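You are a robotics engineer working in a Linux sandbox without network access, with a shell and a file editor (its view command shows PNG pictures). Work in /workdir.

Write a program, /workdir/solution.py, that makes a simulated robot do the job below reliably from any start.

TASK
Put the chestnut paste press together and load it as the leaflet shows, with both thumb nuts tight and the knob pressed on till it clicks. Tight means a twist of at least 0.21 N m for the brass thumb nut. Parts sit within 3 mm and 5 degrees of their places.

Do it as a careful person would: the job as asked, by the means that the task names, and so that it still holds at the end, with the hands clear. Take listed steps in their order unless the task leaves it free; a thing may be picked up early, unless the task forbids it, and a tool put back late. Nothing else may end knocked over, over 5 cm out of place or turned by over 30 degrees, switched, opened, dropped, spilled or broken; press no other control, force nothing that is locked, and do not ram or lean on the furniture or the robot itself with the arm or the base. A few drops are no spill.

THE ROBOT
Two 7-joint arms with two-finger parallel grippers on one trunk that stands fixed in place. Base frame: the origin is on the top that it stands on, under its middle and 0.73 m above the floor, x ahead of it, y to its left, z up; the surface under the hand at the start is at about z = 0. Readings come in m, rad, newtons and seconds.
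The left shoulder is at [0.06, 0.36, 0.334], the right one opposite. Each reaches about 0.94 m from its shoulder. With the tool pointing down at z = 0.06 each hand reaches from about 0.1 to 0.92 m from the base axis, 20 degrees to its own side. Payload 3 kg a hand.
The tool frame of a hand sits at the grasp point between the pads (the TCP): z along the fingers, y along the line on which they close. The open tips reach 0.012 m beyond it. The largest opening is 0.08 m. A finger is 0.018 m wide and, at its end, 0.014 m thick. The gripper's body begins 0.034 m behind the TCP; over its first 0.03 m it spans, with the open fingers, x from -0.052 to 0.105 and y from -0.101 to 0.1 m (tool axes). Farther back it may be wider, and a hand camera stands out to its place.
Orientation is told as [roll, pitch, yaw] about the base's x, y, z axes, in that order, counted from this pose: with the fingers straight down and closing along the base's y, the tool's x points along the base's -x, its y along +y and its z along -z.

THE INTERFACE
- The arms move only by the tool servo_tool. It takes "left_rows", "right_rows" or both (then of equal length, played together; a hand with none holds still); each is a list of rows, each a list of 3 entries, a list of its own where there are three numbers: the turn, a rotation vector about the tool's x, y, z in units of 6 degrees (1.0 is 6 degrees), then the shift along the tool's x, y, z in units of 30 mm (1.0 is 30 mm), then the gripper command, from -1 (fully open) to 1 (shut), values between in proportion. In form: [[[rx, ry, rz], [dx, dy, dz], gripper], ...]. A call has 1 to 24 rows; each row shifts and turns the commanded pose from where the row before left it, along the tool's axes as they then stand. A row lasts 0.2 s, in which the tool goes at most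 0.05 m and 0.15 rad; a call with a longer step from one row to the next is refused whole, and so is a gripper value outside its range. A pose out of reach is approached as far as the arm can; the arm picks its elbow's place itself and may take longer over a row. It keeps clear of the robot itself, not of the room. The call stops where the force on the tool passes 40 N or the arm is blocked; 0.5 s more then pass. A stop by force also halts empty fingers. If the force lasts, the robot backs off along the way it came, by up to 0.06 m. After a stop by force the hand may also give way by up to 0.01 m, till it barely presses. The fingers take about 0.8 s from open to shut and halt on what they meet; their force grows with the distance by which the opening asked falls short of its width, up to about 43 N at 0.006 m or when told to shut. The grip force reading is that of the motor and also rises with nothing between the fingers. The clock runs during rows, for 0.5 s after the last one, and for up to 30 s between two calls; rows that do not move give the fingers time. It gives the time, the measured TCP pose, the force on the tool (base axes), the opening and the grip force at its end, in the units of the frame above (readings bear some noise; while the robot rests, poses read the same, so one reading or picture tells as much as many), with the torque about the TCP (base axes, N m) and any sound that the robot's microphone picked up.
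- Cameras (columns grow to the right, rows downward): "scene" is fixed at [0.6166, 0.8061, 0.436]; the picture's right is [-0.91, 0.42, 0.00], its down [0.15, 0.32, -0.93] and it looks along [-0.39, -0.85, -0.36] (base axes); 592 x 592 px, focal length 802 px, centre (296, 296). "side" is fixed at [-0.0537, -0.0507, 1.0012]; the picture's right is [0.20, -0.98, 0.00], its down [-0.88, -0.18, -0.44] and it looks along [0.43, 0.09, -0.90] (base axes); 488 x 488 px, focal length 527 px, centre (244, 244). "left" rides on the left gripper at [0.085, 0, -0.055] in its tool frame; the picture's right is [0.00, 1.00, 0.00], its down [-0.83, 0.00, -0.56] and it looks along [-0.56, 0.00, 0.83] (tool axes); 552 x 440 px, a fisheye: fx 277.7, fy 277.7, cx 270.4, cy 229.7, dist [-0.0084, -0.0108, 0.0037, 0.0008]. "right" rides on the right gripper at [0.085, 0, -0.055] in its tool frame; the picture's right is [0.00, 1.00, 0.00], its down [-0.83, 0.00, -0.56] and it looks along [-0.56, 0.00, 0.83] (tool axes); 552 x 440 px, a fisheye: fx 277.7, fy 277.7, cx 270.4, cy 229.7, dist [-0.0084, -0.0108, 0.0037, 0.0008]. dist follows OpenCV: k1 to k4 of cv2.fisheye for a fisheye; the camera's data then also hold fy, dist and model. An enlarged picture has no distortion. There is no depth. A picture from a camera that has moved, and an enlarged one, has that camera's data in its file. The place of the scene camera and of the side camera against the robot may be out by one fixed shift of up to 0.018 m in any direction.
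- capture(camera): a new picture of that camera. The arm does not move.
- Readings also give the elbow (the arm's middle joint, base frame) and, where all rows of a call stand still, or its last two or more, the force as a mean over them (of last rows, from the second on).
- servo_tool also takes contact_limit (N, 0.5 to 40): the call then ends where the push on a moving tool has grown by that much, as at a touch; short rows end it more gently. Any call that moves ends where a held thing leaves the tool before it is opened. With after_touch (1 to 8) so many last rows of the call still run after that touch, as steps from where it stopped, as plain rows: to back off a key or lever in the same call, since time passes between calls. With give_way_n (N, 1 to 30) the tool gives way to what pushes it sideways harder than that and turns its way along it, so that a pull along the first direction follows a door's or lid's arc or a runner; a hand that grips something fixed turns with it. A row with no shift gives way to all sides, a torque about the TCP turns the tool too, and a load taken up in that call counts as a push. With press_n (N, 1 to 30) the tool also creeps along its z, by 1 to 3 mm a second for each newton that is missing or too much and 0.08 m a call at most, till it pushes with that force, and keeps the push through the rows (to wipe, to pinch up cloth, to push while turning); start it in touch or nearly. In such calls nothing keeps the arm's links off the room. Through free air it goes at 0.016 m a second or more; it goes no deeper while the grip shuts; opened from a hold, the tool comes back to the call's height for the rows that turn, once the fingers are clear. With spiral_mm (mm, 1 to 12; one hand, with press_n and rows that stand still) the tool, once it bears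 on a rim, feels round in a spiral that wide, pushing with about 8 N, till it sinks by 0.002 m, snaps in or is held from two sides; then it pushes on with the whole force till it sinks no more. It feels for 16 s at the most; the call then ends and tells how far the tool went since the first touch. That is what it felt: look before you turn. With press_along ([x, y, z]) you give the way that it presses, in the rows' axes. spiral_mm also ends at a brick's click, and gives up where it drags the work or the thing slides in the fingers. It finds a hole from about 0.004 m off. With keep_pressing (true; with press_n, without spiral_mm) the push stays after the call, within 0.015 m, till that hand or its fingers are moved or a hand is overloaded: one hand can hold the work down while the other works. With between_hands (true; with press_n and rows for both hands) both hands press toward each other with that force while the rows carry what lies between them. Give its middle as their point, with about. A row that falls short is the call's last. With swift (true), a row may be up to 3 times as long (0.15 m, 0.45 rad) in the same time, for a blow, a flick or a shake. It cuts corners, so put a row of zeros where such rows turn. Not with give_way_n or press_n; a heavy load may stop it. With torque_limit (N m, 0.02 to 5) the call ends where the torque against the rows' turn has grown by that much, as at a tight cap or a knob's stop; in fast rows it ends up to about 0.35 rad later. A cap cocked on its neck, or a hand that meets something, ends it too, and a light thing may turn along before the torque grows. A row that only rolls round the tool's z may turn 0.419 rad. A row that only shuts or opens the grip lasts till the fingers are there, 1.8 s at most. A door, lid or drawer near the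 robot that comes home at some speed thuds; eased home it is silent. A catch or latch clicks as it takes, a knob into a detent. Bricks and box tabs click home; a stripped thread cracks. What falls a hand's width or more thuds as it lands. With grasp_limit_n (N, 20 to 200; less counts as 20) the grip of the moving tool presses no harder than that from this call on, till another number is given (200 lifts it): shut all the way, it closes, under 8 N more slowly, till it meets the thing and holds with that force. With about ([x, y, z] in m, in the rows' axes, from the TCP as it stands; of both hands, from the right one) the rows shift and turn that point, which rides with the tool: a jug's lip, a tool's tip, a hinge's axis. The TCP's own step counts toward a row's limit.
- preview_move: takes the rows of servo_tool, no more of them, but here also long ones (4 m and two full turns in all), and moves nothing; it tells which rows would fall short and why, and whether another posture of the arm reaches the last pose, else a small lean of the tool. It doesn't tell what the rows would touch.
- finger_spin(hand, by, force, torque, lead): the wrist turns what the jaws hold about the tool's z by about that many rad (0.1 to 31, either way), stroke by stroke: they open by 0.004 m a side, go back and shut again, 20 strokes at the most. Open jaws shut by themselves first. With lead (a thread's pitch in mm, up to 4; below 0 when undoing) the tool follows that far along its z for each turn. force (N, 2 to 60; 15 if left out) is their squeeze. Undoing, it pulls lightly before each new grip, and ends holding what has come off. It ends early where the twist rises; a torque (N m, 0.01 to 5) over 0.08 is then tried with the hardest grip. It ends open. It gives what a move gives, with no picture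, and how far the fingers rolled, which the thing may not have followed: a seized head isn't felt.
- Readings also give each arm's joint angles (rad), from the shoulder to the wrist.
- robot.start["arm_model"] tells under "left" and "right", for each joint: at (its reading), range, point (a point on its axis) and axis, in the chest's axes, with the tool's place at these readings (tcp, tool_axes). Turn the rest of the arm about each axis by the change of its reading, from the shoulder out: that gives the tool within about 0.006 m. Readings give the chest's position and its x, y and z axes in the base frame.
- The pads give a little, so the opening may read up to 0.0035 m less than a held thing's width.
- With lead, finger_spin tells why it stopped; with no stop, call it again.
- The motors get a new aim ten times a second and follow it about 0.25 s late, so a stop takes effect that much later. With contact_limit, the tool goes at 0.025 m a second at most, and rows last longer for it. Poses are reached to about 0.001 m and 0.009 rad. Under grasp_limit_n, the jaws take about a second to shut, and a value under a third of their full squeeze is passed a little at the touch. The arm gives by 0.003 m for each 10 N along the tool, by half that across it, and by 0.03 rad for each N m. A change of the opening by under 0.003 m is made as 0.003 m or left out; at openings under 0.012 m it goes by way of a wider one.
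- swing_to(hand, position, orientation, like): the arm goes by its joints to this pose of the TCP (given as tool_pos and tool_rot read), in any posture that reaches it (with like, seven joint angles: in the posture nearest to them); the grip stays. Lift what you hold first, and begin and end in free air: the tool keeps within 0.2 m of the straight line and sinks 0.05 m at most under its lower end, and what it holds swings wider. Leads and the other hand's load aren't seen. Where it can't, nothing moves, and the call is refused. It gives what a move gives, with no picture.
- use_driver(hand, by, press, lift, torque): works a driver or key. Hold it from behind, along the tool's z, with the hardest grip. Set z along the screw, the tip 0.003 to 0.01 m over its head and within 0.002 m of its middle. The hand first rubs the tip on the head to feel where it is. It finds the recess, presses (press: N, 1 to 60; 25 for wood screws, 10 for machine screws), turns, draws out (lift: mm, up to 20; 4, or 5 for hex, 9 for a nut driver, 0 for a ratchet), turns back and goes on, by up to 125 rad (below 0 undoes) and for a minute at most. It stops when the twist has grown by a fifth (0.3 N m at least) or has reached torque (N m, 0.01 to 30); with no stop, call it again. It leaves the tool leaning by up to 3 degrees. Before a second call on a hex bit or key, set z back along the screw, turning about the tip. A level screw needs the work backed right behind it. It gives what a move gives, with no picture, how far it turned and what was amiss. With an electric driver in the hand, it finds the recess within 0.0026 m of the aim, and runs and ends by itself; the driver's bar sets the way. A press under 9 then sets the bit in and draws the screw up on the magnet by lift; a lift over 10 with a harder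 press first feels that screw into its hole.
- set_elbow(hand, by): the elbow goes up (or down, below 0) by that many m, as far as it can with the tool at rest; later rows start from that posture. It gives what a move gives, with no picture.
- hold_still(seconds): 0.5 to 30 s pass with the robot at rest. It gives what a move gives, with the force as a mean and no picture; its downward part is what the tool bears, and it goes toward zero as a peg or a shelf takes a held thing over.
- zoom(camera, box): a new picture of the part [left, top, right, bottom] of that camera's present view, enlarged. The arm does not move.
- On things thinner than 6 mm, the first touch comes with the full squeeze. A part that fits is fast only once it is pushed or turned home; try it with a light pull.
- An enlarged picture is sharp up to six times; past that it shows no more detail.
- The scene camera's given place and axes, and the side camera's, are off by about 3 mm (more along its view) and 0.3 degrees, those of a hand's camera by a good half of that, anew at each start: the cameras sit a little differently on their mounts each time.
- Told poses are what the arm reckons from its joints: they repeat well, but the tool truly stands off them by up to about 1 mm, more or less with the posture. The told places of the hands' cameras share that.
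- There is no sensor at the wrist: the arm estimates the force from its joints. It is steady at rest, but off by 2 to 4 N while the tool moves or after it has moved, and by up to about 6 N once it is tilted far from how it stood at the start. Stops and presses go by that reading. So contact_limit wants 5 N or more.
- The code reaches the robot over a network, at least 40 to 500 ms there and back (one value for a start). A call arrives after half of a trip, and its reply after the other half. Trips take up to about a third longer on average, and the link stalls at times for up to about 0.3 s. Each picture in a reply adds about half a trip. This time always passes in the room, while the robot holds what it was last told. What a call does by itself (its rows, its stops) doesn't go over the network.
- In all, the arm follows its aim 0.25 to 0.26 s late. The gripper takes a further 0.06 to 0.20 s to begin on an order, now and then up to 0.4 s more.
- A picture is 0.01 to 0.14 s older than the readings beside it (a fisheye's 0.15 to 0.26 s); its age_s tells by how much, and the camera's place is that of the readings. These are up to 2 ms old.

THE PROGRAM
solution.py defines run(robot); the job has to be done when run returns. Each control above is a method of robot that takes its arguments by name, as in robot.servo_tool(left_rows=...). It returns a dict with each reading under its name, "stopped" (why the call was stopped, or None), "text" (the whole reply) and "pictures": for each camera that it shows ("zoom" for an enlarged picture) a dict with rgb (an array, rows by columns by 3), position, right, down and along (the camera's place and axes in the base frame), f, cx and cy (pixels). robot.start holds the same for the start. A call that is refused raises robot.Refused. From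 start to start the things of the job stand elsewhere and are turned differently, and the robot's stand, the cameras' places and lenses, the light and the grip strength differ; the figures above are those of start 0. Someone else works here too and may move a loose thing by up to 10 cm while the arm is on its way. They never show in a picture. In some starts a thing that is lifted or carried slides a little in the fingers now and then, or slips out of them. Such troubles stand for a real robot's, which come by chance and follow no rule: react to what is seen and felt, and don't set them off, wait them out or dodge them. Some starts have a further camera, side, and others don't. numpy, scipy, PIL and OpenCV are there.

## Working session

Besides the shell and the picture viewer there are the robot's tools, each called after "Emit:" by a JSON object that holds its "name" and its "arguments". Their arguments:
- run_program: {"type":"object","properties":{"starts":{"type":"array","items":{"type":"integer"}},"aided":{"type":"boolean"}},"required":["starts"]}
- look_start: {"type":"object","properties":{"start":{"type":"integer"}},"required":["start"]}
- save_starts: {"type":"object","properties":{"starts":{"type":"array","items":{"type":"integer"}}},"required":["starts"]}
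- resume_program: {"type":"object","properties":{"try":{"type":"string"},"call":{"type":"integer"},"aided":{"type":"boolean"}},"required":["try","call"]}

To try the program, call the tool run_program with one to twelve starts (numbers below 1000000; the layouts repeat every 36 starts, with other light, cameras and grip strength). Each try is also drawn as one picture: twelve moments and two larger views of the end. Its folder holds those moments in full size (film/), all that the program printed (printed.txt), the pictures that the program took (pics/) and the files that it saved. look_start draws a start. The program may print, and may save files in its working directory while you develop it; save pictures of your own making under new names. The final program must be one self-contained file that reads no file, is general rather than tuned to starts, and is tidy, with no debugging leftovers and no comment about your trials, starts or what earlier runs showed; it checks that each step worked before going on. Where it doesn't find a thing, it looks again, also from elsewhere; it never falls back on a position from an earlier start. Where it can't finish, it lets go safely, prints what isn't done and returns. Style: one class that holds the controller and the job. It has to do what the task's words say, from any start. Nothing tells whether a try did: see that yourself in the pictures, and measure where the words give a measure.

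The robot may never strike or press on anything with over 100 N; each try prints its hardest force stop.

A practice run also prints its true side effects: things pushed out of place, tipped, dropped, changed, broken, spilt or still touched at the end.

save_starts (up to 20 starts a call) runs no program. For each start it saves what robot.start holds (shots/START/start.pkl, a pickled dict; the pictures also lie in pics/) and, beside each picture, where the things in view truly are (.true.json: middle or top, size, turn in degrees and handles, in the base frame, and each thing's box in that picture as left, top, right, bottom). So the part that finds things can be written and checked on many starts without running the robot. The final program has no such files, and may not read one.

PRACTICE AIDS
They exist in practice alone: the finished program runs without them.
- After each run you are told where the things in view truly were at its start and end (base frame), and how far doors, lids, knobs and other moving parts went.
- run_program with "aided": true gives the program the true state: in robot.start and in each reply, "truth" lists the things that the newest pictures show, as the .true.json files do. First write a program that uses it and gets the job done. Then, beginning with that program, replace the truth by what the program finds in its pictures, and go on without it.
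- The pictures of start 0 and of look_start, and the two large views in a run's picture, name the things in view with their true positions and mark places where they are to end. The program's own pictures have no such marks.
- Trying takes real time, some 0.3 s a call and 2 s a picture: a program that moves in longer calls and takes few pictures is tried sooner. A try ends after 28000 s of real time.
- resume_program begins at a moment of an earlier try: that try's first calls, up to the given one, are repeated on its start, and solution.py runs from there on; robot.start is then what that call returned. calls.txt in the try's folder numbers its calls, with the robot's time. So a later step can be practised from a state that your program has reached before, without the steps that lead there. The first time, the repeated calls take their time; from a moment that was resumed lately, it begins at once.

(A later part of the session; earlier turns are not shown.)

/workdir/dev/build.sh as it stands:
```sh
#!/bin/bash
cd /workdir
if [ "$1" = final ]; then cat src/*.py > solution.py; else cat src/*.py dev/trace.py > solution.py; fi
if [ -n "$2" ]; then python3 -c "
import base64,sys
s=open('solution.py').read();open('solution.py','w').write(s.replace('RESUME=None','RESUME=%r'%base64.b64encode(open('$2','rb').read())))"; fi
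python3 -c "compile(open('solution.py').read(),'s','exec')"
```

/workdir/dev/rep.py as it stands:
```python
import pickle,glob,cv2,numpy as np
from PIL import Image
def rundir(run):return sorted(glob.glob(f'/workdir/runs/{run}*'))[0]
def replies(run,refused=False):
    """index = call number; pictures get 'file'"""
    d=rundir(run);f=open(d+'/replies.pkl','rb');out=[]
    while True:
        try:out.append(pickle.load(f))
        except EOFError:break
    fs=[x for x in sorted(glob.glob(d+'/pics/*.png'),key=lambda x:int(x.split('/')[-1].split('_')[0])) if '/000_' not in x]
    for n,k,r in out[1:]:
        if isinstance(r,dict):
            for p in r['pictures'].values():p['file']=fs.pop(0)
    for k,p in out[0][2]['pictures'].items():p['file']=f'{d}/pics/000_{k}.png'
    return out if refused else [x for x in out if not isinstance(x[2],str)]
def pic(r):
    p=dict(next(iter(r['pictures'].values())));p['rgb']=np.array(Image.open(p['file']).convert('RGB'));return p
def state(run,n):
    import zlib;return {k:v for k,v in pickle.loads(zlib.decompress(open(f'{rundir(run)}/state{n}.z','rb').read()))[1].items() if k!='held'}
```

```bash
cd /workdir && cat src/g_plan.py src/b_kin.py
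```

```text
# ----------------------------------------------------------------------------------------------
# Planning
# ----------------------------------------------------------------------------------------------

TILTS = np.array([0, 12, -12, 24, -24, -30, 36, -36, 48, 54, 60]) * DEG
RELAY_COST = 7
EASY_REACH = (300, 690)
DRAG_LEVER = 200
DRAG_GRIP = leaflet_step("sleeve", 70, ON_POSTS, 18, 16)
WAYPOINTS = [(-0.5, 2.5), (-0.05, 2.05), (-0.5, 1.5)]
FALLEN_TILTS = np.array([0, -12, 12, -24, 24, -30, -36, 36, 48, 60]) * DEG
CARRY_TILTS = np.array([0, -15, 15, -30, 30, 48]) * DEG
CARRY_COST = 45


def grasp_of(step, spot, tilt):
    """The tool's pose in the frame of the part that it holds."""
    axes = tool_axes(0, tilt)
    reach = 6 * abs(np.cos(tilt)) + 9 * abs(np.sin(tilt))
    height = step.tip + (reach if abs(tilt) < 130 * DEG else -reach)
    return frame((*spot, height) - (FINGER_TIP - 6) * axes[:, 2], axes)


def hold_on(step, lying, middle, axes, width):
    """A grip around some point of a fallen part, as deep as the table allows."""
    tool = frame(middle - 5 * axes[:, 2], axes)
    sag = max(2.5 - apply(tool, hand_skin(width)[len(HAND_SKIN):])[:, 2].min(), 0)
    return Record(step=leaflet_step(step.kind, step.seat, step.gates, width, SHAPES[step.kind].height),
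                  grasp=inverse(lying) @ raised(tool, sag), picks={})


def turns_of(step, lean):
    """Ways to grip a fallen part and put it down turned towards upright. Where the hand can't follow
    it down to the table, it is let go a little above."""
    form, ways = SHAPES[step.kind], []
    steady = np.arctan2(form.tubes[0, 2], form.height / 2)
    grips = HEAD_GRIPS[step.kind] if lean > UPSIDE_DOWN else SIDE_GRIPS[step.kind]
    for (height, width), tilt, side in product(grips, FALLEN_TILTS, (1, -1)):
        lying = resting(step.kind, -side * lean, 0)
        hold = hold_on(step, lying, apply(lying, (0, 0, height)), tool_axes(0, tilt), width)
        for left in {max(lean - turn * DEG, 0) for turn in (125, 105, 90, 75)}:
            rest = resting(step.kind, -side * left, 0)
            drop = max(2.4 - apply(rest @ hold.grasp, hand_skin(width))[:, 2].min(), 0)
            if drop < 20:
                cost = (12 * left + drop / 4) / steady + 3 * abs(tilt)
                ways.append(Record(hold=hold, rest=raised(rest, drop), cost=cost))
    return ways


def carries_of(step, lean):
    """Ways to carry a fallen part off as it lies. Jaws that come askew turn it as they shut."""
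    form, lying, ways = SHAPES[step.kind], resting(step.kind, lean, 0), []
    surface = apply(lying, np.vstack([circle(radius, z) for _, _, radius, low, high in form.tubes
                                      for z in np.linspace(low, high, int((high - low) / 4) + 2)]))
    heights = form.height * np.array([0.5, 0.12, 0.88] if form.height > 60 else [0.5])
    for height, skew, tilt in product(heights, range(0, 360, 90 if step.kind == "paste" else 30), CARRY_TILTS):
        tool = frame(apply(lying, (0, 0, height)), tool_axes(skew * DEG, tilt))
        along, across, _ = apply(inverse(tool), surface).T
        low, high = np.percentile(across[abs(along) < 11], (0, 100))
        if high - low < 70:
            hold = hold_on(step, lying, apply(tool, (0, (low + high) / 2, 0)), tool[:3, :3], round(high - low))
            hold.step.slack = hold.step.width - 4
            cost = CARRY_COST + 3 * abs(tilt) + 10 * abs(np.sin(2 * skew * DEG)) + abs(height - form.height / 2) / 10
            ways.append(Record(hold=hold, rest=lying, cost=cost))
    return ways


def tilt_cost(tilt, at_press):
    """A hand that is tilted far sees badly how its load stands over the press."""
    return 12 * abs(tilt) + 55 * max(abs(tilt) - 12 * DEG, 0) * at_press


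def fits_hand(kind, grasp):
    """Whether a part that is held in a grasp leaves the body of the hand free."""
    form, points = SHAPES[kind], apply(grasp, HAND_SKIN)
    within = (abs(points[:, :2]) < form.slab[:2]).all(1) if form.slab else norm(points[:, :2]) < form.radius
    return not (within & (abs(points[:, 2] - form.height / 2) < form.height / 2 + 3)).any()


def grasp_on(part, grasp):
    """The tool's pose for a grasp of a part, leaving aside a slight lean of the part."""
    if lean_of(part.pose) > 4 * DEG:
        return part.pose @ grasp
    return frame(apply(part.pose, grasp[:3, 3]), spin(2, yaw_of(part.pose)) @ grasp[:3, :3])


def waiting_angle(hand, poses):
    """The angle at which an arm waits so that its shoulder housing is out of the way of some poses."""
    x, y = min((pose[:2, 3] - shoulder(hand)[:2] for pose in poses), key=norm)
    away = np.arctan2(SIDES[hand] * y, x) - np.pi
    return PARKED[0] if np.hypot(x, y) > 340 else round(float(np.clip(away, -2.8, -1.3)), 1)


def arm_is_clear(maps, hand, joints):
    """Whether forearm and wrist touch nothing, and the bulge at their side nothing in the room."""
    elbow, wrist, lower = limbs(hand, joints)
    spine = np.vstack([np.linspace(elbow, wrist, 9), apply(forward(hand, joints), [(0, 0, -207)])])
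    bulge = wrist + FOREARM_BULGE * (1, SIDES[hand], 1) @ (lower @ spin(2, SIDES[hand] * joints[4])).T
    under = maps.arm[cell_of(bulge)]
    return ((maps.arm[cell_of(spine)] < spine[:, 2] - 62).all() and from_pole(spine).min() > 100
            and ((under < bulge[:, 2] - 58) | np.isin(under, IDLE_ARM_TOPS)).all())


def descent_to(maps, hand, tool, skin, crest):
    """The postures in which an arm goes down to a pose from the height crest, and their cost; None
    if it can't."""
    if clearance(maps, apply(tool, skin[::25])) < 2:
        return None
    points = apply(tool, skin)
    room, out = clearance(maps, points - (0, 0, 0.8)), way_out(maps.brink, points)
    if room > 0 and out.any():
        room = min(room, clearance(maps, points + (0, 0, 55)), clearance(maps, points + out + (0, 0, 20)))
    if room < 2:
        return None
    line, worst = [None], norm(out) / 30
    for rise in np.linspace(0, max(crest - tool[2, 3], 30), 5):
        joints, strain = easiest_posture(hand, shifted(tool, out * (rise > 0) + (0, 0, rise)), line[-1])
        if joints is None or not arm_is_clear(maps, hand, joints):
            return None
        line.append(joints)
        worst = max(worst, strain)
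    if not arm_is_clear(maps, hand, nearest_posture(hand, tool, line[-1])):
        return None
    return Record(hand=hand, tool=tool, low=line[1], high=line[-1], cost=worst + 20 / room)


def free_roll(maps, hand, joints, skin):
    """How far the tool can roll back and forth from a posture without touching anything."""
    pose, ends = forward(hand, joints), []
    for way in (-0.1, 0.1):
        roll = 0
        while (way * SIDES[hand] * (joints[6] + SIDES[hand] * roll - np.mean([JOINT_LOW[6], JOINT_HIGH[6]])) < 0.23
               and clearance(maps, apply(pose @ upright((0, 0, 0), roll + way), skin)) >= 4):
            roll += way
        ends.append(roll)
    return ends


def swing_room(maps, hand, start, goal, skin):
    """The clearance of a swing between two postures, with some height to spare; -1 if the arm touches."""
    line = np.linspace(start, goal, 5 + int(abs(goal - start).max() / 0.08))
    if not all(arm_is_clear(maps, hand, joints) for joints in line[1:-1:2]):
        return -1
    return min(clearance(maps, apply(raised(forward(hand, joints), -25), skin)) for joints in line)


def stray(hand, start, goal):
    """How far the tool leaves the straight line in a swing."""
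    path = np.array([forward(hand, joints)[:3, 3] for joints in np.linspace(start, goal, 9)])
    return norm(path - np.linspace(path[0], path[-1], 9)).max()


def route(maps, hand, start, goal, skin):
    """The shortest chain of swings to a posture that keeps clear of the room; empty if there is none.
    What is too close to something at the start only has to get no closer."""
    if swing_room(maps, hand, start, start, skin) < 0:
        points = apply(raised(forward(hand, start), -25), skin)
        skin = skin[[clearance(maps, point[None]) >= 6 for point in points]]
    stops = [start, goal] + [np.array([q1, q2, 0, q4, 0, np.pi - q2 - q4, q7])
                             for q1 in np.arange(-1.6, 1.3, 0.4) for q2, q4 in WAYPOINTS
                             for q7 in np.linspace(start[6], goal[6], 3)]
    ends = min(swing_room(maps, hand, joints, joints, skin) for joints in (start, goal))
    for needed in np.unique(np.clip((30, 10, 4), 0, max(ends, 0)))[::-1]:
        queue, reached = [(0, 0, [0])], set()
        while queue:
            _, length, chain = heappop(queue)
            here = chain[-1]
            if here in reached or (here and swing_room(maps, hand, stops[chain[-2]], stops[here], skin) < needed):
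                continue
            if here == 1:
                return [stops[index] for index in chain[1:]]
            reached.add(here)
            for index, joints in enumerate(stops):
                longer = length + 1 + norm(joints - stops[here])
                if index not in reached:
                    heappush(queue, (longer + norm(goal - joints) + (index != 1), longer, chain + [index]))
    return []


def dragged(base, at, way):
    """The poses that the base goes through as one of its posts is pulled along a straight way."""
    poses, count = [base], int(norm(way) / 10)
    for _ in range(count):
        shift = way @ poses[-1][:3, :3] / count
        poses.append(poses[-1] @ upright(shift + (at, 0, 0), np.sign(at) * shift[1] / DRAG_LEVER) @ frame((-at, 0, 0)))
    return poses


def crampedness(base):
    """How far the posts stand from where a hand works with ease; past 1, hardly any can."""
    posts = apply(base, [(-POST, 0, 0), (POST, 0, 0)])
    spans = np.array([norm((posts - shoulder(hand))[:, :2]) for hand in SIDES])
    return np.maximum((EASY_REACH[0] - spans) / 25, (spans - EASY_REACH[1]) / 62).min(0).max(initial=0)


def free_places(kind, taken, tall):
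    """Poses in which a part can stand on the table, well clear of the cells that are taken. Those
    come first that lie between the arms and away from the tall cells."""
    crowded = grown(taken, 12)
    places = lattice((150, 480, 0), 30) + (390, 0, 0)
    rank = norm((places - (400, 0, 0)) * (1.5, 1, 0)) - 2 * np.minimum(distances(tall)[cell_of(places)], 150)
    poses = [upright(place, yaw * DEG) for place in places[rank.argsort()]
             for yaw in (range(0, 180, 30) if SHAPES[kind].slab else [0])]
    a, b = SHAPES[kind].slab[:2] if SHAPES[kind].slab else [SHAPES[kind].radius + 10] * 2
    cover = box_skin((-a, a, -b, b, 0, 0), 8)
    return [pose for pose in poses if not crowded[cell_of(apply(pose, cover))].any()]
# ----------------------------------------------------------------------------------------------
# The robot's arms and hands
# ----------------------------------------------------------------------------------------------

SIDES = {"left": -1, "right": 1}
OTHER = {"left": "right", "right": "left"}
JOINT_LOW = np.array([-2.862, -1.728, -2.862, 0.105, -2.862, -0.576, -3.648])
JOINT_HIGH = np.array([2.862, 1.728, 2.862, 3.037, 2.862, 3.124, 2.077])
UPPER_ARM, FOREARM, HAND_LINK = np.array([[82.5, 0, 316], [-82.5, 0, 384], [-88, 0, 207]])
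FOREARM_BULGE = np.array([(0, 80, 0), (0, 80, -60), (0, 70, -120)])
PARKED = np.array([-1.5, 0.2, 0, 0.6, 0, 2.34, 0])
READY = np.array([0, -0.5, 0, 2.5, 0, 1.14])
POLE = np.array([(-15, 0, 100), (-135, 0, 700)])
POLE_GAP = 160
FINGER_TIP = 12

# The hand without fingers and camera, as boxes in the tool frame: (x from, to, y from, to, z from, to).
HAND_BOXES = [(-22, 22, -101, 101, -50, -33), (-31, 31, -101, 101, -105, -50),
              (-52, -27, -16, 16, -86, -44), (25, 85, -13, 13, -102, -60),
              (-44, 44, -22, 22, -190, -103), (-35, 35, -44, 44, -190, -145), (-35, 35, -92, 92, -145, -103)]
CAMERA_CUBE = frame((85, 0, -55), spin(1, -34 * DEG))


def shoulder(hand):
    return np.array([60.0, -360.0 * SIDES[hand], 334.0])


def limbs(hand, joints):
    """The places of the elbow and the wrist, and the forearm's axes, for one posture or many."""
    q1, q2, q3, q4 = np.transpose(joints)[:4]
    upper = spin(2, SIDES[hand] * q1) @ spin(1, q2) @ spin(2, SIDES[hand] * q3)
    lower = upper @ spin(1, q4)
    elbow = shoulder(hand) + upper @ UPPER_ARM
    return elbow, elbow + lower @ FOREARM, lower


def forward(hand, joints):
    """The tool's pose in a posture."""
    _, wrist, lower = limbs(hand, joints)
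    last = lower @ spin(2, SIDES[hand] * joints[4]) @ spin(1, joints[5])
    return frame(wrist + last @ HAND_LINK, last @ spin(2, SIDES[hand] * joints[6]))


def from_pole(points):
    return norm(np.cross(points - POLE[0], unit(POLE[1] - POLE[0])))


def postures(hand, pose):
    """All joint angles that reach a pose, for a fine sweep of the last joint."""
    side = SIDES[hand]
    q7 = np.linspace(JOINT_LOW[6], JOINT_HIGH[6], 500)
    last = pose[:3, :3] @ spin(2, -side * q7)
    reach = pose[:3, 3] - last @ HAND_LINK - shoulder(hand)
    local = np.einsum("nij,ni->nj", last, reach)
    a, b = norm(UPPER_ARM), norm(FOREARM)
    crook = np.arctan2(UPPER_ARM[0], UPPER_ARM[2]) - np.arctan2(FOREARM[0], FOREARM[2])
    with np.errstate(invalid="ignore"):
        q4 = np.arccos((norm(reach) ** 2 - a * a - b * b) / (2 * a * b)) + crook
        span = spin(1, -q4) @ UPPER_ARM + FOREARM
        spread = np.arccos(span[:, 2] / np.hypot(local[:, 0], local[:, 2]))
    found = []
    for q6 in np.arctan2(-local[:, 0], local[:, 2]) + np.array([spread, -spread]):
        fifth = last @ spin(1, -q6)
        seen = np.einsum("nij,ni->nj", fifth, reach) * span[:, :1]
        q5 = -np.arctan2(seen[:, 1], seen[:, 0])
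        upper = fifth @ spin(2, -q5) @ spin(1, -q4)
        for k in (1, -1):
            found.append(np.c_[side * np.arctan2(k * upper[:, 1, 2], k * upper[:, 0, 2]),
                               k * np.arccos(np.clip(upper[:, 2, 2], -1, 1)),
                               side * np.arctan2(k * upper[:, 2, 1], -k * upper[:, 2, 0]), q4,
                               side * q5, (q6 - JOINT_LOW[5]) % (2 * np.pi) + JOINT_LOW[5], q7])
    found = np.vstack(found)
    return found[((found > JOINT_LOW + 0.03) & (found < JOINT_HIGH - 0.03)).all(1)]


def easiest_posture(hand, pose, below=None):
    """The least strained joint angles for a pose, and their strain (infinite if there are none).

    Given a posture below, they are ones from which the arm can glide down to it. An arm with its
    elbow turned aside can't do that through the upright stand of its shoulder.
    """
    found = postures(hand, pose)
    found = found[(found[:, 1] > -1.25) & (abs(found[:, 2]) < 2.05) & (found[:, 3] > 0.6)]
    if below is None:
        found = found[abs(found[:, 2]) < 1.9]
    elif abs(below[2]) > 0.25 and below[1] > 0:
        found = found[(found[:, 1] > 0.15) & (abs(found - below).max(1) < 1.1)]
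    else:
        found = found[abs(found - below).max(1) < 0.7]
    elbow, wrist, _ = limbs(hand, found)
    spare = from_pole(np.linspace(elbow, wrist, 7)).min(0, initial=np.inf) - POLE_GAP
    room = np.minimum(found - JOINT_LOW, JOINT_HIGH - found)
    strain = (3 * np.exp(-room / 0.15).sum(1) + 3 * np.exp((0.6 - found[:, 3]) / 0.15) + 2 * np.exp(-abs(spare) / 8)
              + 1.5 * np.minimum(abs(found[:, 2]), found[:, 2] ** 2) + 0.7 * found[:, 4] ** 2)
    strain[spare < 0] = np.inf
    return (found[strain.argmin()], strain.min()) if np.isfinite(strain).any() else (None, np.inf)


def nearest_posture(hand, pose, joints):
    found = postures(hand, pose)
    return found[norm(found - joints).argmin()]


def box_skin(box, spacing=6):
    """Points on the surface of a box."""
    ticks = [np.linspace(low, high, int((high - low) / spacing) + 2)
             for low, high in zip(box[::2], box[1::2])]
    grid = np.stack(np.meshgrid(*ticks), -1).reshape(-1, 3)
    return grid[((grid == box[::2]) | (grid == box[1::2])).any(1)]


def finger_boxes(opening):
    gap = opening / 2
    one = [(-9, 9, gap, gap + 14, -6, FINGER_TIP), (-11, 11, gap + 2, gap + 20, -16, -6),
           (-11, 11, gap + 2, gap + 26, -34, -16)]
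    return one + [(x0, x1, -y1, -y0, z0, z1) for x0, x1, y0, y1, z0, z1 in one]


HAND_SKIN = np.vstack([box_skin(box) for box in HAND_BOXES] + [apply(CAMERA_CUBE, box_skin((-15, 15) * 3))])


@lru_cache(64)
def hand_skin(opening):
    return np.vstack([HAND_SKIN] + [box_skin(box, 4) for box in finger_boxes(opening)])
```

```bash
cd /workdir && dev/build.sh final && wc -l solution.py && cat dev/trace.py
```

```text
2112 solution.py


# ======================= development tracer =======================
import zlib as _z, base64 as _b, pickle as _pk, time as _tm, os as _os, sys as _sys
np.set_printoptions(suppress=True, precision=1, linewidth=200)
_NAMES={'press base':'base','catch cup':'cup','barrel shelf':'shelf','perforated die':'die','red seal ring':'ring','clear barrel':'barrel','chestnut paste roll':'paste','piston':'piston','long sleeve':'sleeve','top bar':'bar','guide bush':'bush','brass thumb nut':'nut','round knob':'knob'}
_print=print
def print(*a,echo=True):
    if echo or OFFLINE:_print(*[str(x)[:150] for x in a],flush=True)
    if not OFFLINE:
        with open('trace.txt','a') as f:_print(*a,file=f)
class _Rec:
    def __init__(s,robot,n=0):
        s.r=robot;s.Refused=robot.Refused;s.start=robot.start;s.n=n;s.truth=[];s.f=open('replies.pkl','wb') if not OFFLINE else None;s.keep('start',{},robot.start)
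    def keep(s,name,kw,r):
        if isinstance(r,dict) and r.get('pictures'):s.truth=r.get('truth') or []
        if s.f:
            if isinstance(r,dict):
                r={k:v for k,v in r.items() if k!='arm_model'}
                r['pictures']={k:{**p,'rgb':None} for k,p in (r.get('pictures') or {}).items()};r.pop('text',None)
            _pk.dump((name,kw,r),s.f);s.f.flush()
    def __getattr__(s,name):
        def call(**kw):
            try:r=getattr(s.r,name)(**kw)
            except s.Refused as e:s.keep(name,kw,str(e));print('   REFUSED',name,str(e)[:200],echo=False);raise
            s.n+=1;s.keep(name,kw,r);return r
        return call
class Traced(Job):
    def say(s,*a): print(f"#{s.robot.n} {s.readings['t']:.0f}s",*a,echo=False)
    def true(s,body):
        c=apply(body.pose,(0,0,SHAPES[body.kind].height/2));T=[t for t in s.robot.truth if _NAMES.get(t['name'])==body.kind]
        if not T:return None,None
        t=min(T,key=lambda t:norm(np.array(t['centre'])*1000-c));return c-np.array(t['centre'])*1000,t
    def err(s,body):
        e,t=s.true(body)
        if e is None:return ''
        y=f" dyaw {(yaw_of(body.pose)/DEG-t['yaw']+90)%180-90:.1f}" if SHAPES[body.kind].slab else ''
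        return f"ERR {body.kind} {e@s.pose()[:3,:3]*(1,1,-1)} lean {lean_of(body.pose)/DEG:.1f}/{t['tilt']}{y}"
    def command(s,name,**kw):
        try:return super().command(name,**kw)
        finally:
            r=s.readings;f=_sys._getframe(1);names=[]
            while f and f.f_code.co_name not in('carry_out','run'):
                if f.f_code.co_name not in('play','<genexpr>','glide','lift','command'):names.append(f.f_code.co_name)
                f=f.f_back
            names=[n for i,n in enumerate(names) if n not in names[:i]]
            s.say('  .',s.hand[0],'<'.join(names[:2]),s.pose()[:3,3],f"u={s.underside():.1f}" if s.load else '',f"w={s.opening():.1f}",'F',np.array(r[s.hand+'_contact_force']),f"tq {r[s.hand+'_wrist_torque'][2]}" if 'roll' in names else '',('STOP '+r['stopped'][r['stopped'].find(':')+1:][:60]) if r['stopped'] else '',('HEARD '+str(r['heard'])) if r.get('heard') else '')
    def survey(s):
        t=_tm.process_time();super().survey()
        s.say('SURVEY cpu %.0f'%(_tm.process_time()-t),'base',s.press[0].pose[:2,3],round(yaw_of(s.press[0].pose)/DEG),' '.join(f"{p.kind}({p.pose[0,3]:.0f},{p.pose[1,3]:.0f}{'' if lean_of(p.pose)<.07 else ',L%.0f'%(lean_of(p.pose)/DEG)}):{p.likeness:.2f}" for p in s.loose))
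    def plan_room(s,step,part,options):
        t=_tm.process_time();Traced.quiet=True;p=super().plan_room(step,part,options);Traced.quiet=False
        s.say('PLAN ROOM',None if not p else p.part.kind if p.part else f"drag {p.pick.hand} {p.pick.tool[:3,3]} {p.pick.tool[:3,2]} by {p.way} to {p.end[:2,3]} {yaw_of(p.end)/DEG:.0f}",'cpu %.0f'%(_tm.process_time()-t));return p
    def plan(s,step,part,reserved=False):
        t=_tm.process_time();p=super().plan(step,part,reserved)
        if getattr(Traced,'quiet',0):return p
        s.say('PLAN',step.kind,'cost %.1f'%p.cost,'' if p.cost==np.inf else f"{p.pick.hand} tilt {lean_of(p.pick.tool@frame(rotation=FINGERS_DOWN))/DEG:.0f} pick {p.pick.cost:.1f} put {p.put.cost:.1f} {'' if p.final else 'RELAY'+str(p.put.stance[:2,3])}",'cpu %.0f'%(_tm.process_time()-t));return p
    def carry_out(s,step):
        s.say('rss',__import__('resource').getrusage(0).ru_maxrss//1024,'=====',step.kind)
        if s.robot.f:open(f'state{s.robot.n}.z','wb').write(_z.compress(_pk.dumps((s.robot.n,{k:v for k,v in s.__dict__.items() if k not in('robot','readings','last','survey','free_hand','get_ready')}|{'backdrop':[]}))))
        if len(LEAFLET)-len(s.to_do)>=ONLY:raise _Enough()
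        return super().carry_out(step)
    def advance(s):
        try:return super().advance()
        except Exception as e:
            if not isinstance(e,(RuntimeError,s.robot.Refused)):
                import traceback;print('BUG',traceback.format_exc(),echo=False);print('BUG')
            raise
    def rise(s):
        if s.load and not s.lost and s.load.part.kind in DROPS and lean_of(s.held().pose)<.3 and s.load.part.kind==s.to_do[0].kind and len(s.to_do) not in s.__dict__.setdefault('dropped',set()):
            s.dropped.add(len(s.to_do));rng=np.random.default_rng(int(s.readings['t']*100));h=rng.uniform(40,240);v=rng.uniform(0,25)*(h>170)
            points=apply(s.pose(),s.skin());s.lift(32,8);s.glide(shifted(s.pose(),way_out(s.room.brink,points)),8)
            if h>170:super().rise()
            else:s.lift(h-32,30)
            way=unit((np.array([400,0,0])-s.pose()[:3,3])*(1,1,0))*v@s.pose()[:3,:3]
            s.say('DROP',s.load.part.kind,'h %.0f v %.0f'%(s.underside(),v));s.asked[s.hand]=s.opening()+10
            try:s.play([((0,0,0.04*(v>0)),way)]*3)
            except RuntimeError:pass
            s.fallen.add(s.to_do[0].kind);s.load=s.way=None;raise RuntimeError('it has slipped out of the fingers')
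        return super().rise()
    def hover(s,way):
        ok=super().hover(way)
        s.say('  . hover ok' if ok else 'HOVER refused',s.hand[0],way.tool[:3,3],'%.1f'%way.cost,way.high,way.low)
        return ok
    def look_at(s,points):
        s.last=super().look_at(points);return s.last
    def sight_part(s,part):
        p0=part.pose.copy()
        try:super().sight_part(part)
        finally:s.say('PART',part.kind,'moved',part.pose[:3,3]-p0[:3,3],'like %.2f'%likeness([s.last],part,[o for o in s.loose+s.press if o is not part]),s.err(part))
    def sight_load(s,view=None,others=()):
        view=view or s.look_at(bounds(s.held(),12))
        g=s.load.grasp.copy();s.kept=Record(kind=s.load.part.kind,pose=view.tool@inverse(g));before=s.err(s.kept)
        load=s.load
        try:r=super().sight_load(view,others);s.kept=r or s.kept;return r
        finally:s.say('LOAD',s.kept.kind,'change',(inverse(load.grasp)-inverse(g))[:3,3],turn_between(g,load.grasp)/DEG,'sup %.2f'%support(view,[s.kept],others),s.err(s.kept),'| prior',before[4:])
    def sight_press(s,points,reach):
        p0=s.press[0].pose.copy()
        try:super().sight_press(points,reach)
        finally:
            g=next(p for p in s.press if p.kind==s.load.step.gates[0][0]);a,b=s.true(s.kept)[0],s.true(g)[0]
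            s.say('PRESS',reach,'moved',s.press[0].pose[:3,3]-p0[:3,3],'%.1f'%((yaw_of(s.press[0].pose)-yaw_of(p0))/DEG),'sup %.2f'%support(s.last,s.press,[s.kept]),s.err(g),'' if a is None or b is None else f"REL {(a-b)@s.pose()[:3,:3]}")
    def sight_seat(s,step):
        p=super().sight_seat(step)
        s.say('SEAT',step.kind,*(('sup %.2f'%p.support,'off',p.pose[:3,3]-s.seat_of(step)[:3,3],s.err(p)) if p else ['NONE']));return p
RESUME=None
ONLY=99
DROPS=()
class _Enough(BaseException):pass
OFFLINE=False
def run(robot):
    if RESUME:
        n,state=_pk.loads(_z.decompress(_b.b64decode(RESUME)));job=Traced.__new__(Traced);job.__dict__.update(state);job.robot=_Rec(robot,n);job.readings=robot.start
        job.to_do=LEAFLET[len(LEAFLET)-len(job.to_do):];job.get_ready=lambda:None
    else:job=Traced(_Rec(robot))
    try:job.run()
    except _Enough:pass
    job.say('END cpu %.0f'%_tm.process_time())
```

Emit:
{"name": "run_program", "arguments": {"starts": [51,52,54,55]}}

```text
start 51: the program ran to its end; ended at 1154 s after 752 calls; force stops 0; side effects: none; picture: runs/053_start51/film.png
truly, at the start (base frame, m): press base middle [0.396, -0.047, 0.089], turned -92.0 degrees; catch cup middle [0.177, -0.241, 0.01], turned -89.0 degrees; barrel shelf middle [0.248, 0.173, 0.019], turned 20.0 degrees; perforated die middle [0.254, 0.05, 0.015], turned 121.0 degrees; red seal ring middle [0.267, -0.441, 0.004], turned -87.0 degrees; clear barrel middle [0.269, -0.154, 0.025], turned -77.0 degrees; chestnut paste roll middle [0.321, -0.247, 0.018], turned 175.0 degrees; piston middle [0.158, -0.029, 0.043], turned -5.0 degrees; long sleeve middle [0.373, 0.147, 0.053], turned -89.0 degrees; long sleeve middle [0.374, 0.091, 0.053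], turned -89.0 degrees; top bar middle [0.219, 0.254, 0.02], turned 20.0 degrees; guide bush middle [0.161, -0.136, 0.009], turned -51.0 degrees; brass thumb nut middle [0.402, -0.35, 0.007], turned 49.0 degrees; brass thumb nut middle [0.222, -0.053, 0.007], turned 2.0 degrees; round knob middle [0.314, -0.317, 0.013], turned 115.0 degrees; press leaflet middle [0.571, -0.069, 0.133], turned -90.0 degrees
truly, at the end (base frame, m): press base middle [0.395, -0.047, 0.089], turned -92.0 degrees; catch cup middle [0.395, -0.048, 0.028], turned -92.0 degrees; barrel shelf middle [0.395, -0.047, 0.066], turned 88.0 degrees; perforated die middle [0.395, -0.047, 0.077], turned -127.0 degrees; red seal ring middle [0.395, -0.047, 0.081], turned -21.0 degrees; clear barrel middle [0.395, -0.047, 0.11], turned -8.0 degrees; chestnut paste roll middle [0.395, -0.047, 0.109], turned 124.0 degrees; piston middle [0.395, -0.048, 0.169], turned 72.0 degrees; long sleeve middle [0.392, -0.109, 0.111], turned -110.0 degrees; long sleeve middle [0.398, 0.014, 0.111], turned -171.0 degrees; top bar middle [0.395, -0.048, 0.157], turned 88.0 degrees; guide bush middle [0.395, -0.048, 0.161], turned 48.0 degrees; brass thumb nut middle [0.398, 0.015, 0.169], turned -128.0 degrees; brass thumb nut middle [0.393, -0.109, 0.169], turned 9.0 degrees; round knob middle [0.395, -0.048, 0.215], turned 100.0 degrees
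nut: the nut is not where it was

start 52: the program ran to its end; ended at 1600 s after 907 calls; force stops 0; side effects: none; picture: runs/053_start52/film.png
truly, at the start (base frame, m): press base middle [0.293, 0.149, 0.089], turned -92.0 degrees; catch cup middle [0.079, 0.068, 0.01], turned -178.0 degrees; barrel shelf middle [0.275, 0.346, 0.019], turned -4.0 degrees; perforated die middle [0.34, -0.158, 0.015], turned 108.0 degrees; red seal ring middle [0.601, -0.203, 0.004], turned -170.0 degrees; clear barrel middle [0.155, 0.123, 0.025], turned -86.0 degrees; chestnut paste roll middle [0.421, 0.191, 0.018], turned -95.0 degrees; piston middle [0.409, 0.097, 0.043], turned -39.0 degrees; long sleeve middle [0.418, 0.372, 0.053], turned -93.0 degrees; long sleeve middle [0.415, 0.316, 0.053], turned -93.0 degrees; top bar middle [0.281, 0.431, 0.02], turned -4.0 degrees; guide bush middle [0.197, -0.28, 0.009], turned 96.0 degrees; brass thumb nut middle [0.261, -0.048, 0.007], turned 120.0 degrees; brass thumb nut middle [0.335, -0.055, 0.007], turned -105.0 degrees; round knob middle [0.583, -0.13, 0.013], turned -179.0 degrees; peg block middle [0.417, 0.344, 0.015], turned -93.0 degrees
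truly, at the end (base frame, m): press base middle [0.293, 0.149, 0.089], turned -92.0 degrees; catch cup middle [0.292, 0.149, 0.028], turned -155.0 degrees; barrel shelf middle [0.293, 0.15, 0.066], turned -92.0 degrees; perforated die middle [0.293, 0.15, 0.077], turned -164.0 degrees; red seal ring middle [0.293, 0.15, 0.082], turned -63.0 degrees; clear barrel middle [0.292, 0.15, 0.11], turned 104.0 degrees; chestnut paste roll middle [0.292, 0.15, 0.109], turned -138.0 degrees; piston middle [0.293, 0.149, 0.169], turned -31.0 degrees; long sleeve middle [0.295, 0.211, 0.111], turned 60.0 degrees; long sleeve middle [0.291, 0.087, 0.111], turned -45.0 degrees; top bar middle [0.292, 0.149, 0.157], turned -92.0 degrees; guide bush middle [0.36, -0.121, 0.015], turned -90.0 degrees; brass thumb nut middle [0.261, -0.048, 0.007], turned 120.0 degrees; brass thumb nut middle [0.335, -0.055, 0.007], turned -105.0 degrees; round knob middle [0.583, -0.13, 0.013], turned -179.0 degrees
truly, parts that move: window handle turns from 0 (shut) to 90 (open) degrees: 0 at the start, 0 to 0 on the way, 0 at the end; window sash turns from 0 (shut) to 80 (open) degrees: 0 at the start, 0 to 0 on the way, 0 at the end
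cup: it has slipped out of the fingers
cup: it has slipped out of the fingers
die: the die is not where it was
bush: the arm fell short of its aim
bush: it has slipped out of the fingers
bush: no hand can bring it to its place
bush: the bush is not where it was
bush: no hand can bring it to its place
bush: no hand can bring it to its place
Not done: bush, nut, nut, knob

start 54: the program ran to its end; ended at 1269 s after 805 calls; force stops 0; side effects: none; picture: runs/053_start54/film.png
truly, at the start (base frame, m): press base middle [0.342, 0.324, 0.089], turned 1.0 degrees; catch cup middle [0.044, 0.13, 0.01], turned 142.0 degrees; barrel shelf middle [0.293, 0.48, 0.019], turned 5.0 degrees; perforated die middle [0.31, 0.009, 0.015], turned -77.0 degrees; red seal ring middle [0.511, 0.016, 0.004], turned 56.0 degrees; clear barrel middle [0.296, 0.167, 0.025], turned -4.0 degrees; chestnut paste roll middle [0.238, -0.008, 0.018], turned -19.0 degrees; piston middle [0.159, 0.168, 0.043], turned 160.0 degrees; long sleeve middle [0.424, 0.511, 0.053], turned -94.0 degrees; long sleeve middle [0.42, 0.455, 0.053], turned -94.0 degrees; top bar middle [0.286, 0.566, 0.02], turned 5.0 degrees; guide bush middle [0.145, -0.002, 0.009], turned 90.0 degrees; brass thumb nut middle [0.46, -0.069, 0.007], turned 179.0 degrees; brass thumb nut middle [0.378, -0.029, 0.007], turned 174.0 degrees; round knob middle [0.404, -0.113, 0.013], turned 162.0 degrees; peg block middle [0.422, 0.483, 0.015], turned -94.0 degrees
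truly, at the end (base frame, m): press base middle [0.343, 0.323, 0.089], turned 2.0 degrees; catch cup middle [0.344, 0.323, 0.028], turned -61.0 degrees; barrel shelf middle [0.344, 0.324, 0.066], turned -178.0 degrees; perforated die middle [0.343, 0.324, 0.077], turned -46.0 degrees; red seal ring middle [0.344, 0.324, 0.081], turned -159.0 degrees; clear barrel middle [0.344, 0.325, 0.11], turned 29.0 degrees; chestnut paste roll middle [0.343, 0.326, 0.109], turned -26.0 degrees; piston middle [0.344, 0.325, 0.169], turned -179.0 degrees; long sleeve middle [0.282, 0.322, 0.111], turned 164.0 degrees; long sleeve middle [0.405, 0.326, 0.111], turned -61.0 degrees; top bar middle [0.344, 0.324, 0.157], turned 2.0 degrees; guide bush middle [0.345, 0.325, 0.161], turned -9.0 degrees; brass thumb nut middle [0.281, 0.321, 0.169], turned 173.0 degrees; brass thumb nut middle [0.405, 0.325, 0.169], turned -143.0 degrees; round knob middle [0.344, 0.325, 0.215], turned -117.0 degrees
truly, parts that move: window sash turns from 0 (shut) to 80 (open) degrees: 0 at the start, 0 to 0 on the way, 0 at the end

start 55: the program ran to its end; ended at 1611 s after 960 calls; force stops 1, the hardest at 40 N; side effects: none; picture: runs/053_start55/film.png
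truly, at the start (base frame, m): press base middle [0.277, 0.014, 0.089], turned -91.0 degrees; catch cup middle [0.103, 0.037, 0.01], turned 74.0 degrees; barrel shelf middle [0.244, 0.232, 0.019], turned -5.0 degrees; perforated die middle [0.159, -0.252, 0.015], turned 8.0 degrees; red seal ring middle [0.419, -0.041, 0.004], turned -49.0 degrees; clear barrel middle [0.282, -0.276, 0.025], turned 100.0 degrees; chestnut paste roll middle [0.353, -0.33, 0.018], turned -60.0 degrees; piston middle [0.55, -0.212, 0.043], turned -137.0 degrees; long sleeve middle [0.414, 0.182, 0.053], turned -77.0 degrees; long sleeve middle [0.427, 0.127, 0.053], turned -77.0 degrees; top bar middle [0.251, 0.317, 0.02], turned -5.0 degrees; guide bush middle [0.446, -0.379, 0.009], turned 120.0 degrees; brass thumb nut middle [0.253, -0.336, 0.007], turned 11.0 degrees; brass thumb nut middle [0.299, -0.414, 0.007], turned -85.0 degrees; round knob middle [0.407, -0.24, 0.013], turned 131.0 degrees; press leaflet middle [0.59, 0.069, 0.133], turned -88.0 degrees
truly, at the end (base frame, m): press base middle [0.277, 0.014, 0.089], turned -90.0 degrees; catch cup middle [0.276, 0.015, 0.028], turned 33.0 degrees; barrel shelf middle [0.276, 0.014, 0.066], turned 90.0 degrees; perforated die middle [0.276, 0.014, 0.077], turned -113.0 degrees; red seal ring middle [0.277, 0.014, 0.081], turned 83.0 degrees; clear barrel middle [0.276, 0.015, 0.11], turned 124.0 degrees; chestnut paste roll middle [0.276, 0.016, 0.109], turned -73.0 degrees; piston middle [0.276, 0.014, 0.169], turned 81.0 degrees; long sleeve middle [0.277, 0.077, 0.111], turned -87.0 degrees; long sleeve middle [0.276, -0.048, 0.111], turned -151.0 degrees; top bar middle [0.276, 0.014, 0.157], turned 90.0 degrees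; guide bush middle [0.277, 0.014, 0.161], turned -169.0 degrees; brass thumb nut middle [0.276, -0.048, 0.169], turned 81.0 degrees; brass thumb nut middle [0.277, 0.076, 0.169], turned -68.0 degrees; round knob middle [0.276, 0.014, 0.215], turned 146.0 degrees
truly, parts that move: window sash turns from 0 (shut) to 80 (open) degrees: 0 at the start, 0 to 0 on the way, 0 at the end
cup: the cup is not where it was
ring: stopped in row 1 (right hand): the force on the tool passed its limit at 40 N (the readings are from after the stop); the commanded pose is now the measured one
nut: it has slipped out of the fingers
```

View /workdir/runs/053_start52/film.png

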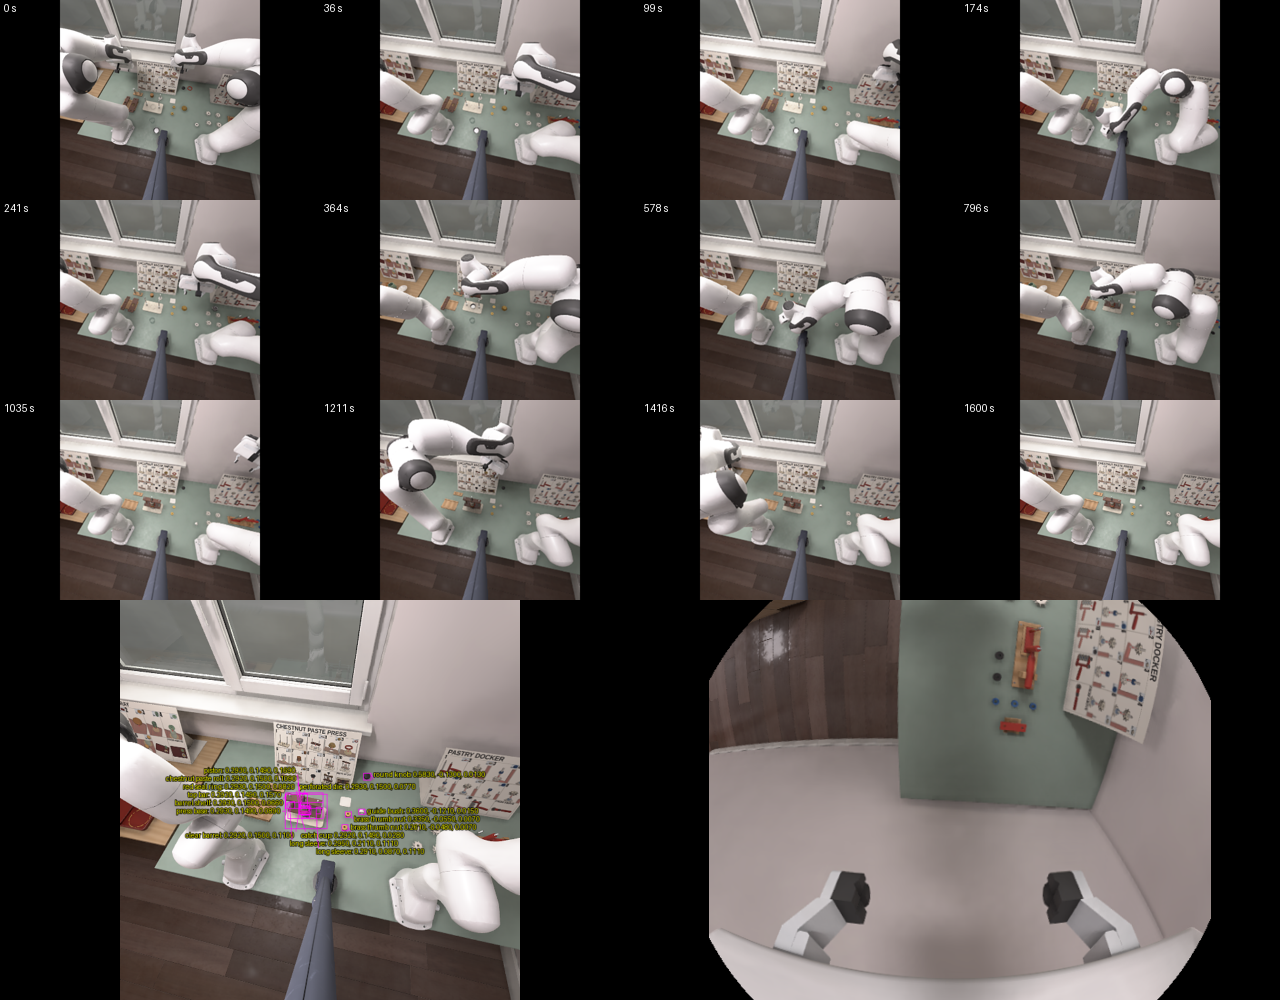

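```bash
cd /workdir && cat dev/at.py dev/story.py dev/plantest3.py | head -120; ls runs/052_start49 | head -50; grep -n "HOVER refused" runs/052_start49/trace.txt | head -5
```

```text
import sys;sys.path.insert(0,'/workdir/dev')
from plantest2 import *
from rep import state,rundir
import pickle
def raw(run):
    f=open(rundir(run)+'/replies.pkl','rb');R=[]
    while True:
        try:R.append(pickle.load(f))
        except EOFError:break
    return [x for x in R if not isinstance(x[2],str)]
def at(run,n):
    s=Fake(1);s.__dict__.update(state(run,n))
    r=next(x[2] for x in raw(run)[n::-1] if 't' in x[2])
    s.Q={h:np.array(r[h+'_joint angles']) for h in SIDES};s.to_do=LEAFLET[len(LEAFLET)-len(s.to_do):];return s
def resurvey(run,n):
    """views of the survey that ended at call n, with the present code"""
    from rep import replies,pic
    s=at(run,n);R=replies(run);wide=[];close=[]
    for i in range(n,0,-1):
        if R[i][0]=='capture':
            s.hand=R[i][1]['camera'];s.w=80
            for L,j in((wide,i),(close,i+1)):p=pic(R[j][2]);v=s.view(p);v.raw=p['rgb'];L.append(v)
            if len(wide)==6:break
    return s,wide,close
def shot(run,n,s=None):
    """view of call n"""
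    from rep import replies,pic
    R=replies(run)
    if s is None:s=at(run,max(k for k in (int(f.split('state')[-1][:-2]) for f in glob.glob(rundir(run)+'/state*.z')) if k<=n))
    s.hand=R[n][1]['camera'];s.w=1000*next(x[2][s.hand+'_opening'] for x in R[n::-1] if s.hand+'_opening' in x[2]);p=pic(R[n][2]);v=s.view(p);v.raw=p['rgb'];return s,v
# short story of the troubles of runs
import sys,re,glob
for d in sorted(sum((glob.glob(f'/workdir/runs/{a}*') for a in sys.argv[1:]),[])):
    print('==',d.split('/')[-1]);blocks=[];kind=None
    for l in open(d+'/trace.txt'):
        l=l.strip()
        if '=====' in l:
            k=l.split()[-1]
            if k!=kind:kind=k;blocks.append([k])
            continue
        if not blocks or '   . ' in l:continue
        if 'SURVEY' in l:l=l.split()[0]+' S '+' '.join(x[len(kind):] for x in re.findall(kind+r'\([^ ]*',l))
        elif 'PLAN' in l:l=' '.join(l.split()[3:]).replace(kind+' cost ','').replace('left tilt ','l').replace('right tilt ','r');l=re.sub(r' pick.*put [0-9.]+','',l);l=re.sub(r' cpu \d\d?$','',l);l=re.sub(r'RELAY\[[^\]]*\]','R',l)
        elif 'DROP' in l:l='!'+' '.join(l.split()[:1]+l.split()[4:])
        elif 'HOVER' in l:l='hover'
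        elif l[0]!='#':l='!'+l.replace(kind+': ','').replace('it has slipped out of the fingers','slip').replace(f'the {kind} is not where it was','gone')[:70]
        else:continue
        if l!=blocks[-1][-1]:blocks[-1].append(l)
    for b in blocks:
        if any(x[0]=='!' or x.startswith('ROOM') for x in b):print('  ',' | '.join(b)[:1100])
# offline on real surveyed rooms
from at import *
def first(st):
    if os.path.exists(f'/workdir/dev/room{st}.pkl'):s=Fake(1);s.__dict__.update(pickle.load(open(f'/workdir/dev/room{st}.pkl','rb')));return s
    return Fake(st)
def rehearse(s,until=None,limit=13):
    for step in list(s.to_do):
        if step.kind==until:return
        for k in range(8):
            parts=[part for part in s.loose if part.kind==step.kind]
            p=min((s.plan(step,part) for part in parts),key=lambda p:p.cost);part=parts[0]
            if p.cost==np.inf or crampedness(s.press[0].pose)>1:
                t0=time.time()
                p=s.plan_room(step,parts[0],s.tracks()+s.clearings(parts[0])*int(p.cost==np.inf)) or p;print(f'ROOM({step.kind},{time.time()-t0:.0f}s)',end=' ')
                if p.cost==np.inf:print(step.kind,'NONE',part.pose[:2,3].round(),end=', ');s.loose=[q for q in s.loose if q is not part];break
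            h=p.pick.hand;s.r='';s.w=step.width+12;s.load=None;s.use(h,p.angle);s.swing(p.pick.high)
            if not p.part:
                print(f"drag {h[0]}{lean_of(p.pick.tool@frame(rotation=FINGERS_DOWN))/DEG:.0f} {p.cost:.0f} {p.way[:2].round()} -> {p.end[:2,3].round()} {yaw_of(p.end)/DEG:.0f} [{s.r}]",end=', ');s.press=moved_press(s.press,p.end);continue
            part=p.part;s.loose=[q for q in s.loose if q is not part]
            s.load=Record(part=part,grasp=p.put.grasp);s.swing(p.put.high);s.load=None
            if p.cost>limit or 'X' in s.r or part.kind!=step.kind:print(f"{part.kind} {h[0]}{lean_of(p.pick.tool@frame(rotation=FINGERS_DOWN))/DEG:.0f} {p.pick.cost:.0f}+{p.put.cost:.0f}{'' if p.final else 'R'} [{s.r}]",end=', ')
            if p.final:break
            part.pose=p.put.stance;s.loose.append(part)
        part.pose=s.seat_of(step);s.press.append(part);s.to_do.pop(0)
def picture(s):
    H=np.maximum(s.room.heights,robot_heights())
    for p in s.loose+s.press:stamp_part(H,p.kind,p.pose)
    return cv2.applyColorMap((np.sqrt(np.clip(H,0,300)/300)*255).astype(np.uint8),cv2.COLORMAP_TURBO)[100:530,150:900][::-1,::-1,::-1].copy()
if __name__=='__main__':
  for st in map(int,sys.argv[1:]):
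    s=first(st%100);t0=time.time();print(st,end=': ')
    if st>=100:
        rng=np.random.default_rng(st);P=[p for p in s.loose if p.kind not in('shelf','bar','sleeve')];X=[p.pose[:2,3].copy() for p in P]
        for p,i in zip(P,rng.permutation(len(P))):p.pose=p.pose.copy();p.pose[:2,3]=X[i]
    rehearse(s,limit=13 if st<100 else 35);print('%.0fs'%(time.time()-t0),flush=True)
calls.txt
film
film.png
pics
printed.txt
replies.pkl
solution.py
state119.z
state147.z
state197.z
state228.z
state259.z
state286.z
state316.z
state339.z
state37.z
state396.z
state466.z
state471.z
state472.z
state473.z
state474.z
state475.z
state476.z
state477.z
state478.z
state479.z
state480.z
state481.z
state482.z
state483.z
state84.z
trace.txt
415:#471 928s HOVER refused r [199.6 335.8  16.1] 5.1 [ 1.3  0.5  0.   1.5  0.2  1.1 -1.5] [ 1.2  0.9  0.1  1.5  0.2  0.7 -1.6]
419:#472 932s HOVER refused r [199.6 335.8  16.1] 30.1 [ 1.3  0.5  0.   1.5  0.2  1.1 -1.5] [ 1.2  0.9  0.1  1.5  0.2  0.7 -1.6]
423:#473 936s HOVER refused r [199.6 335.8  16.1] 55.1 [ 1.3  0.5  0.   1.5  0.2  1.1 -1.5] [ 1.2  0.9  0.1  1.5  0.2  0.7 -1.6]
427:#474 940s HOVER refused r [199.6 335.8  16.1] 80.1 [ 1.3  0.5  0.   1.5  0.2  1.1 -1.5] [ 1.2  0.9  0.1  1.5  0.2  0.7 -1.6]
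431:#475 945s HOVER refused r [199.6 335.8  16.1] 105.1 [ 1.3  0.5  0.   1.5  0.2  1.1 -1.5] [ 1.2  0.9  0.1  1.5  0.2  0.7 -1.6]
```

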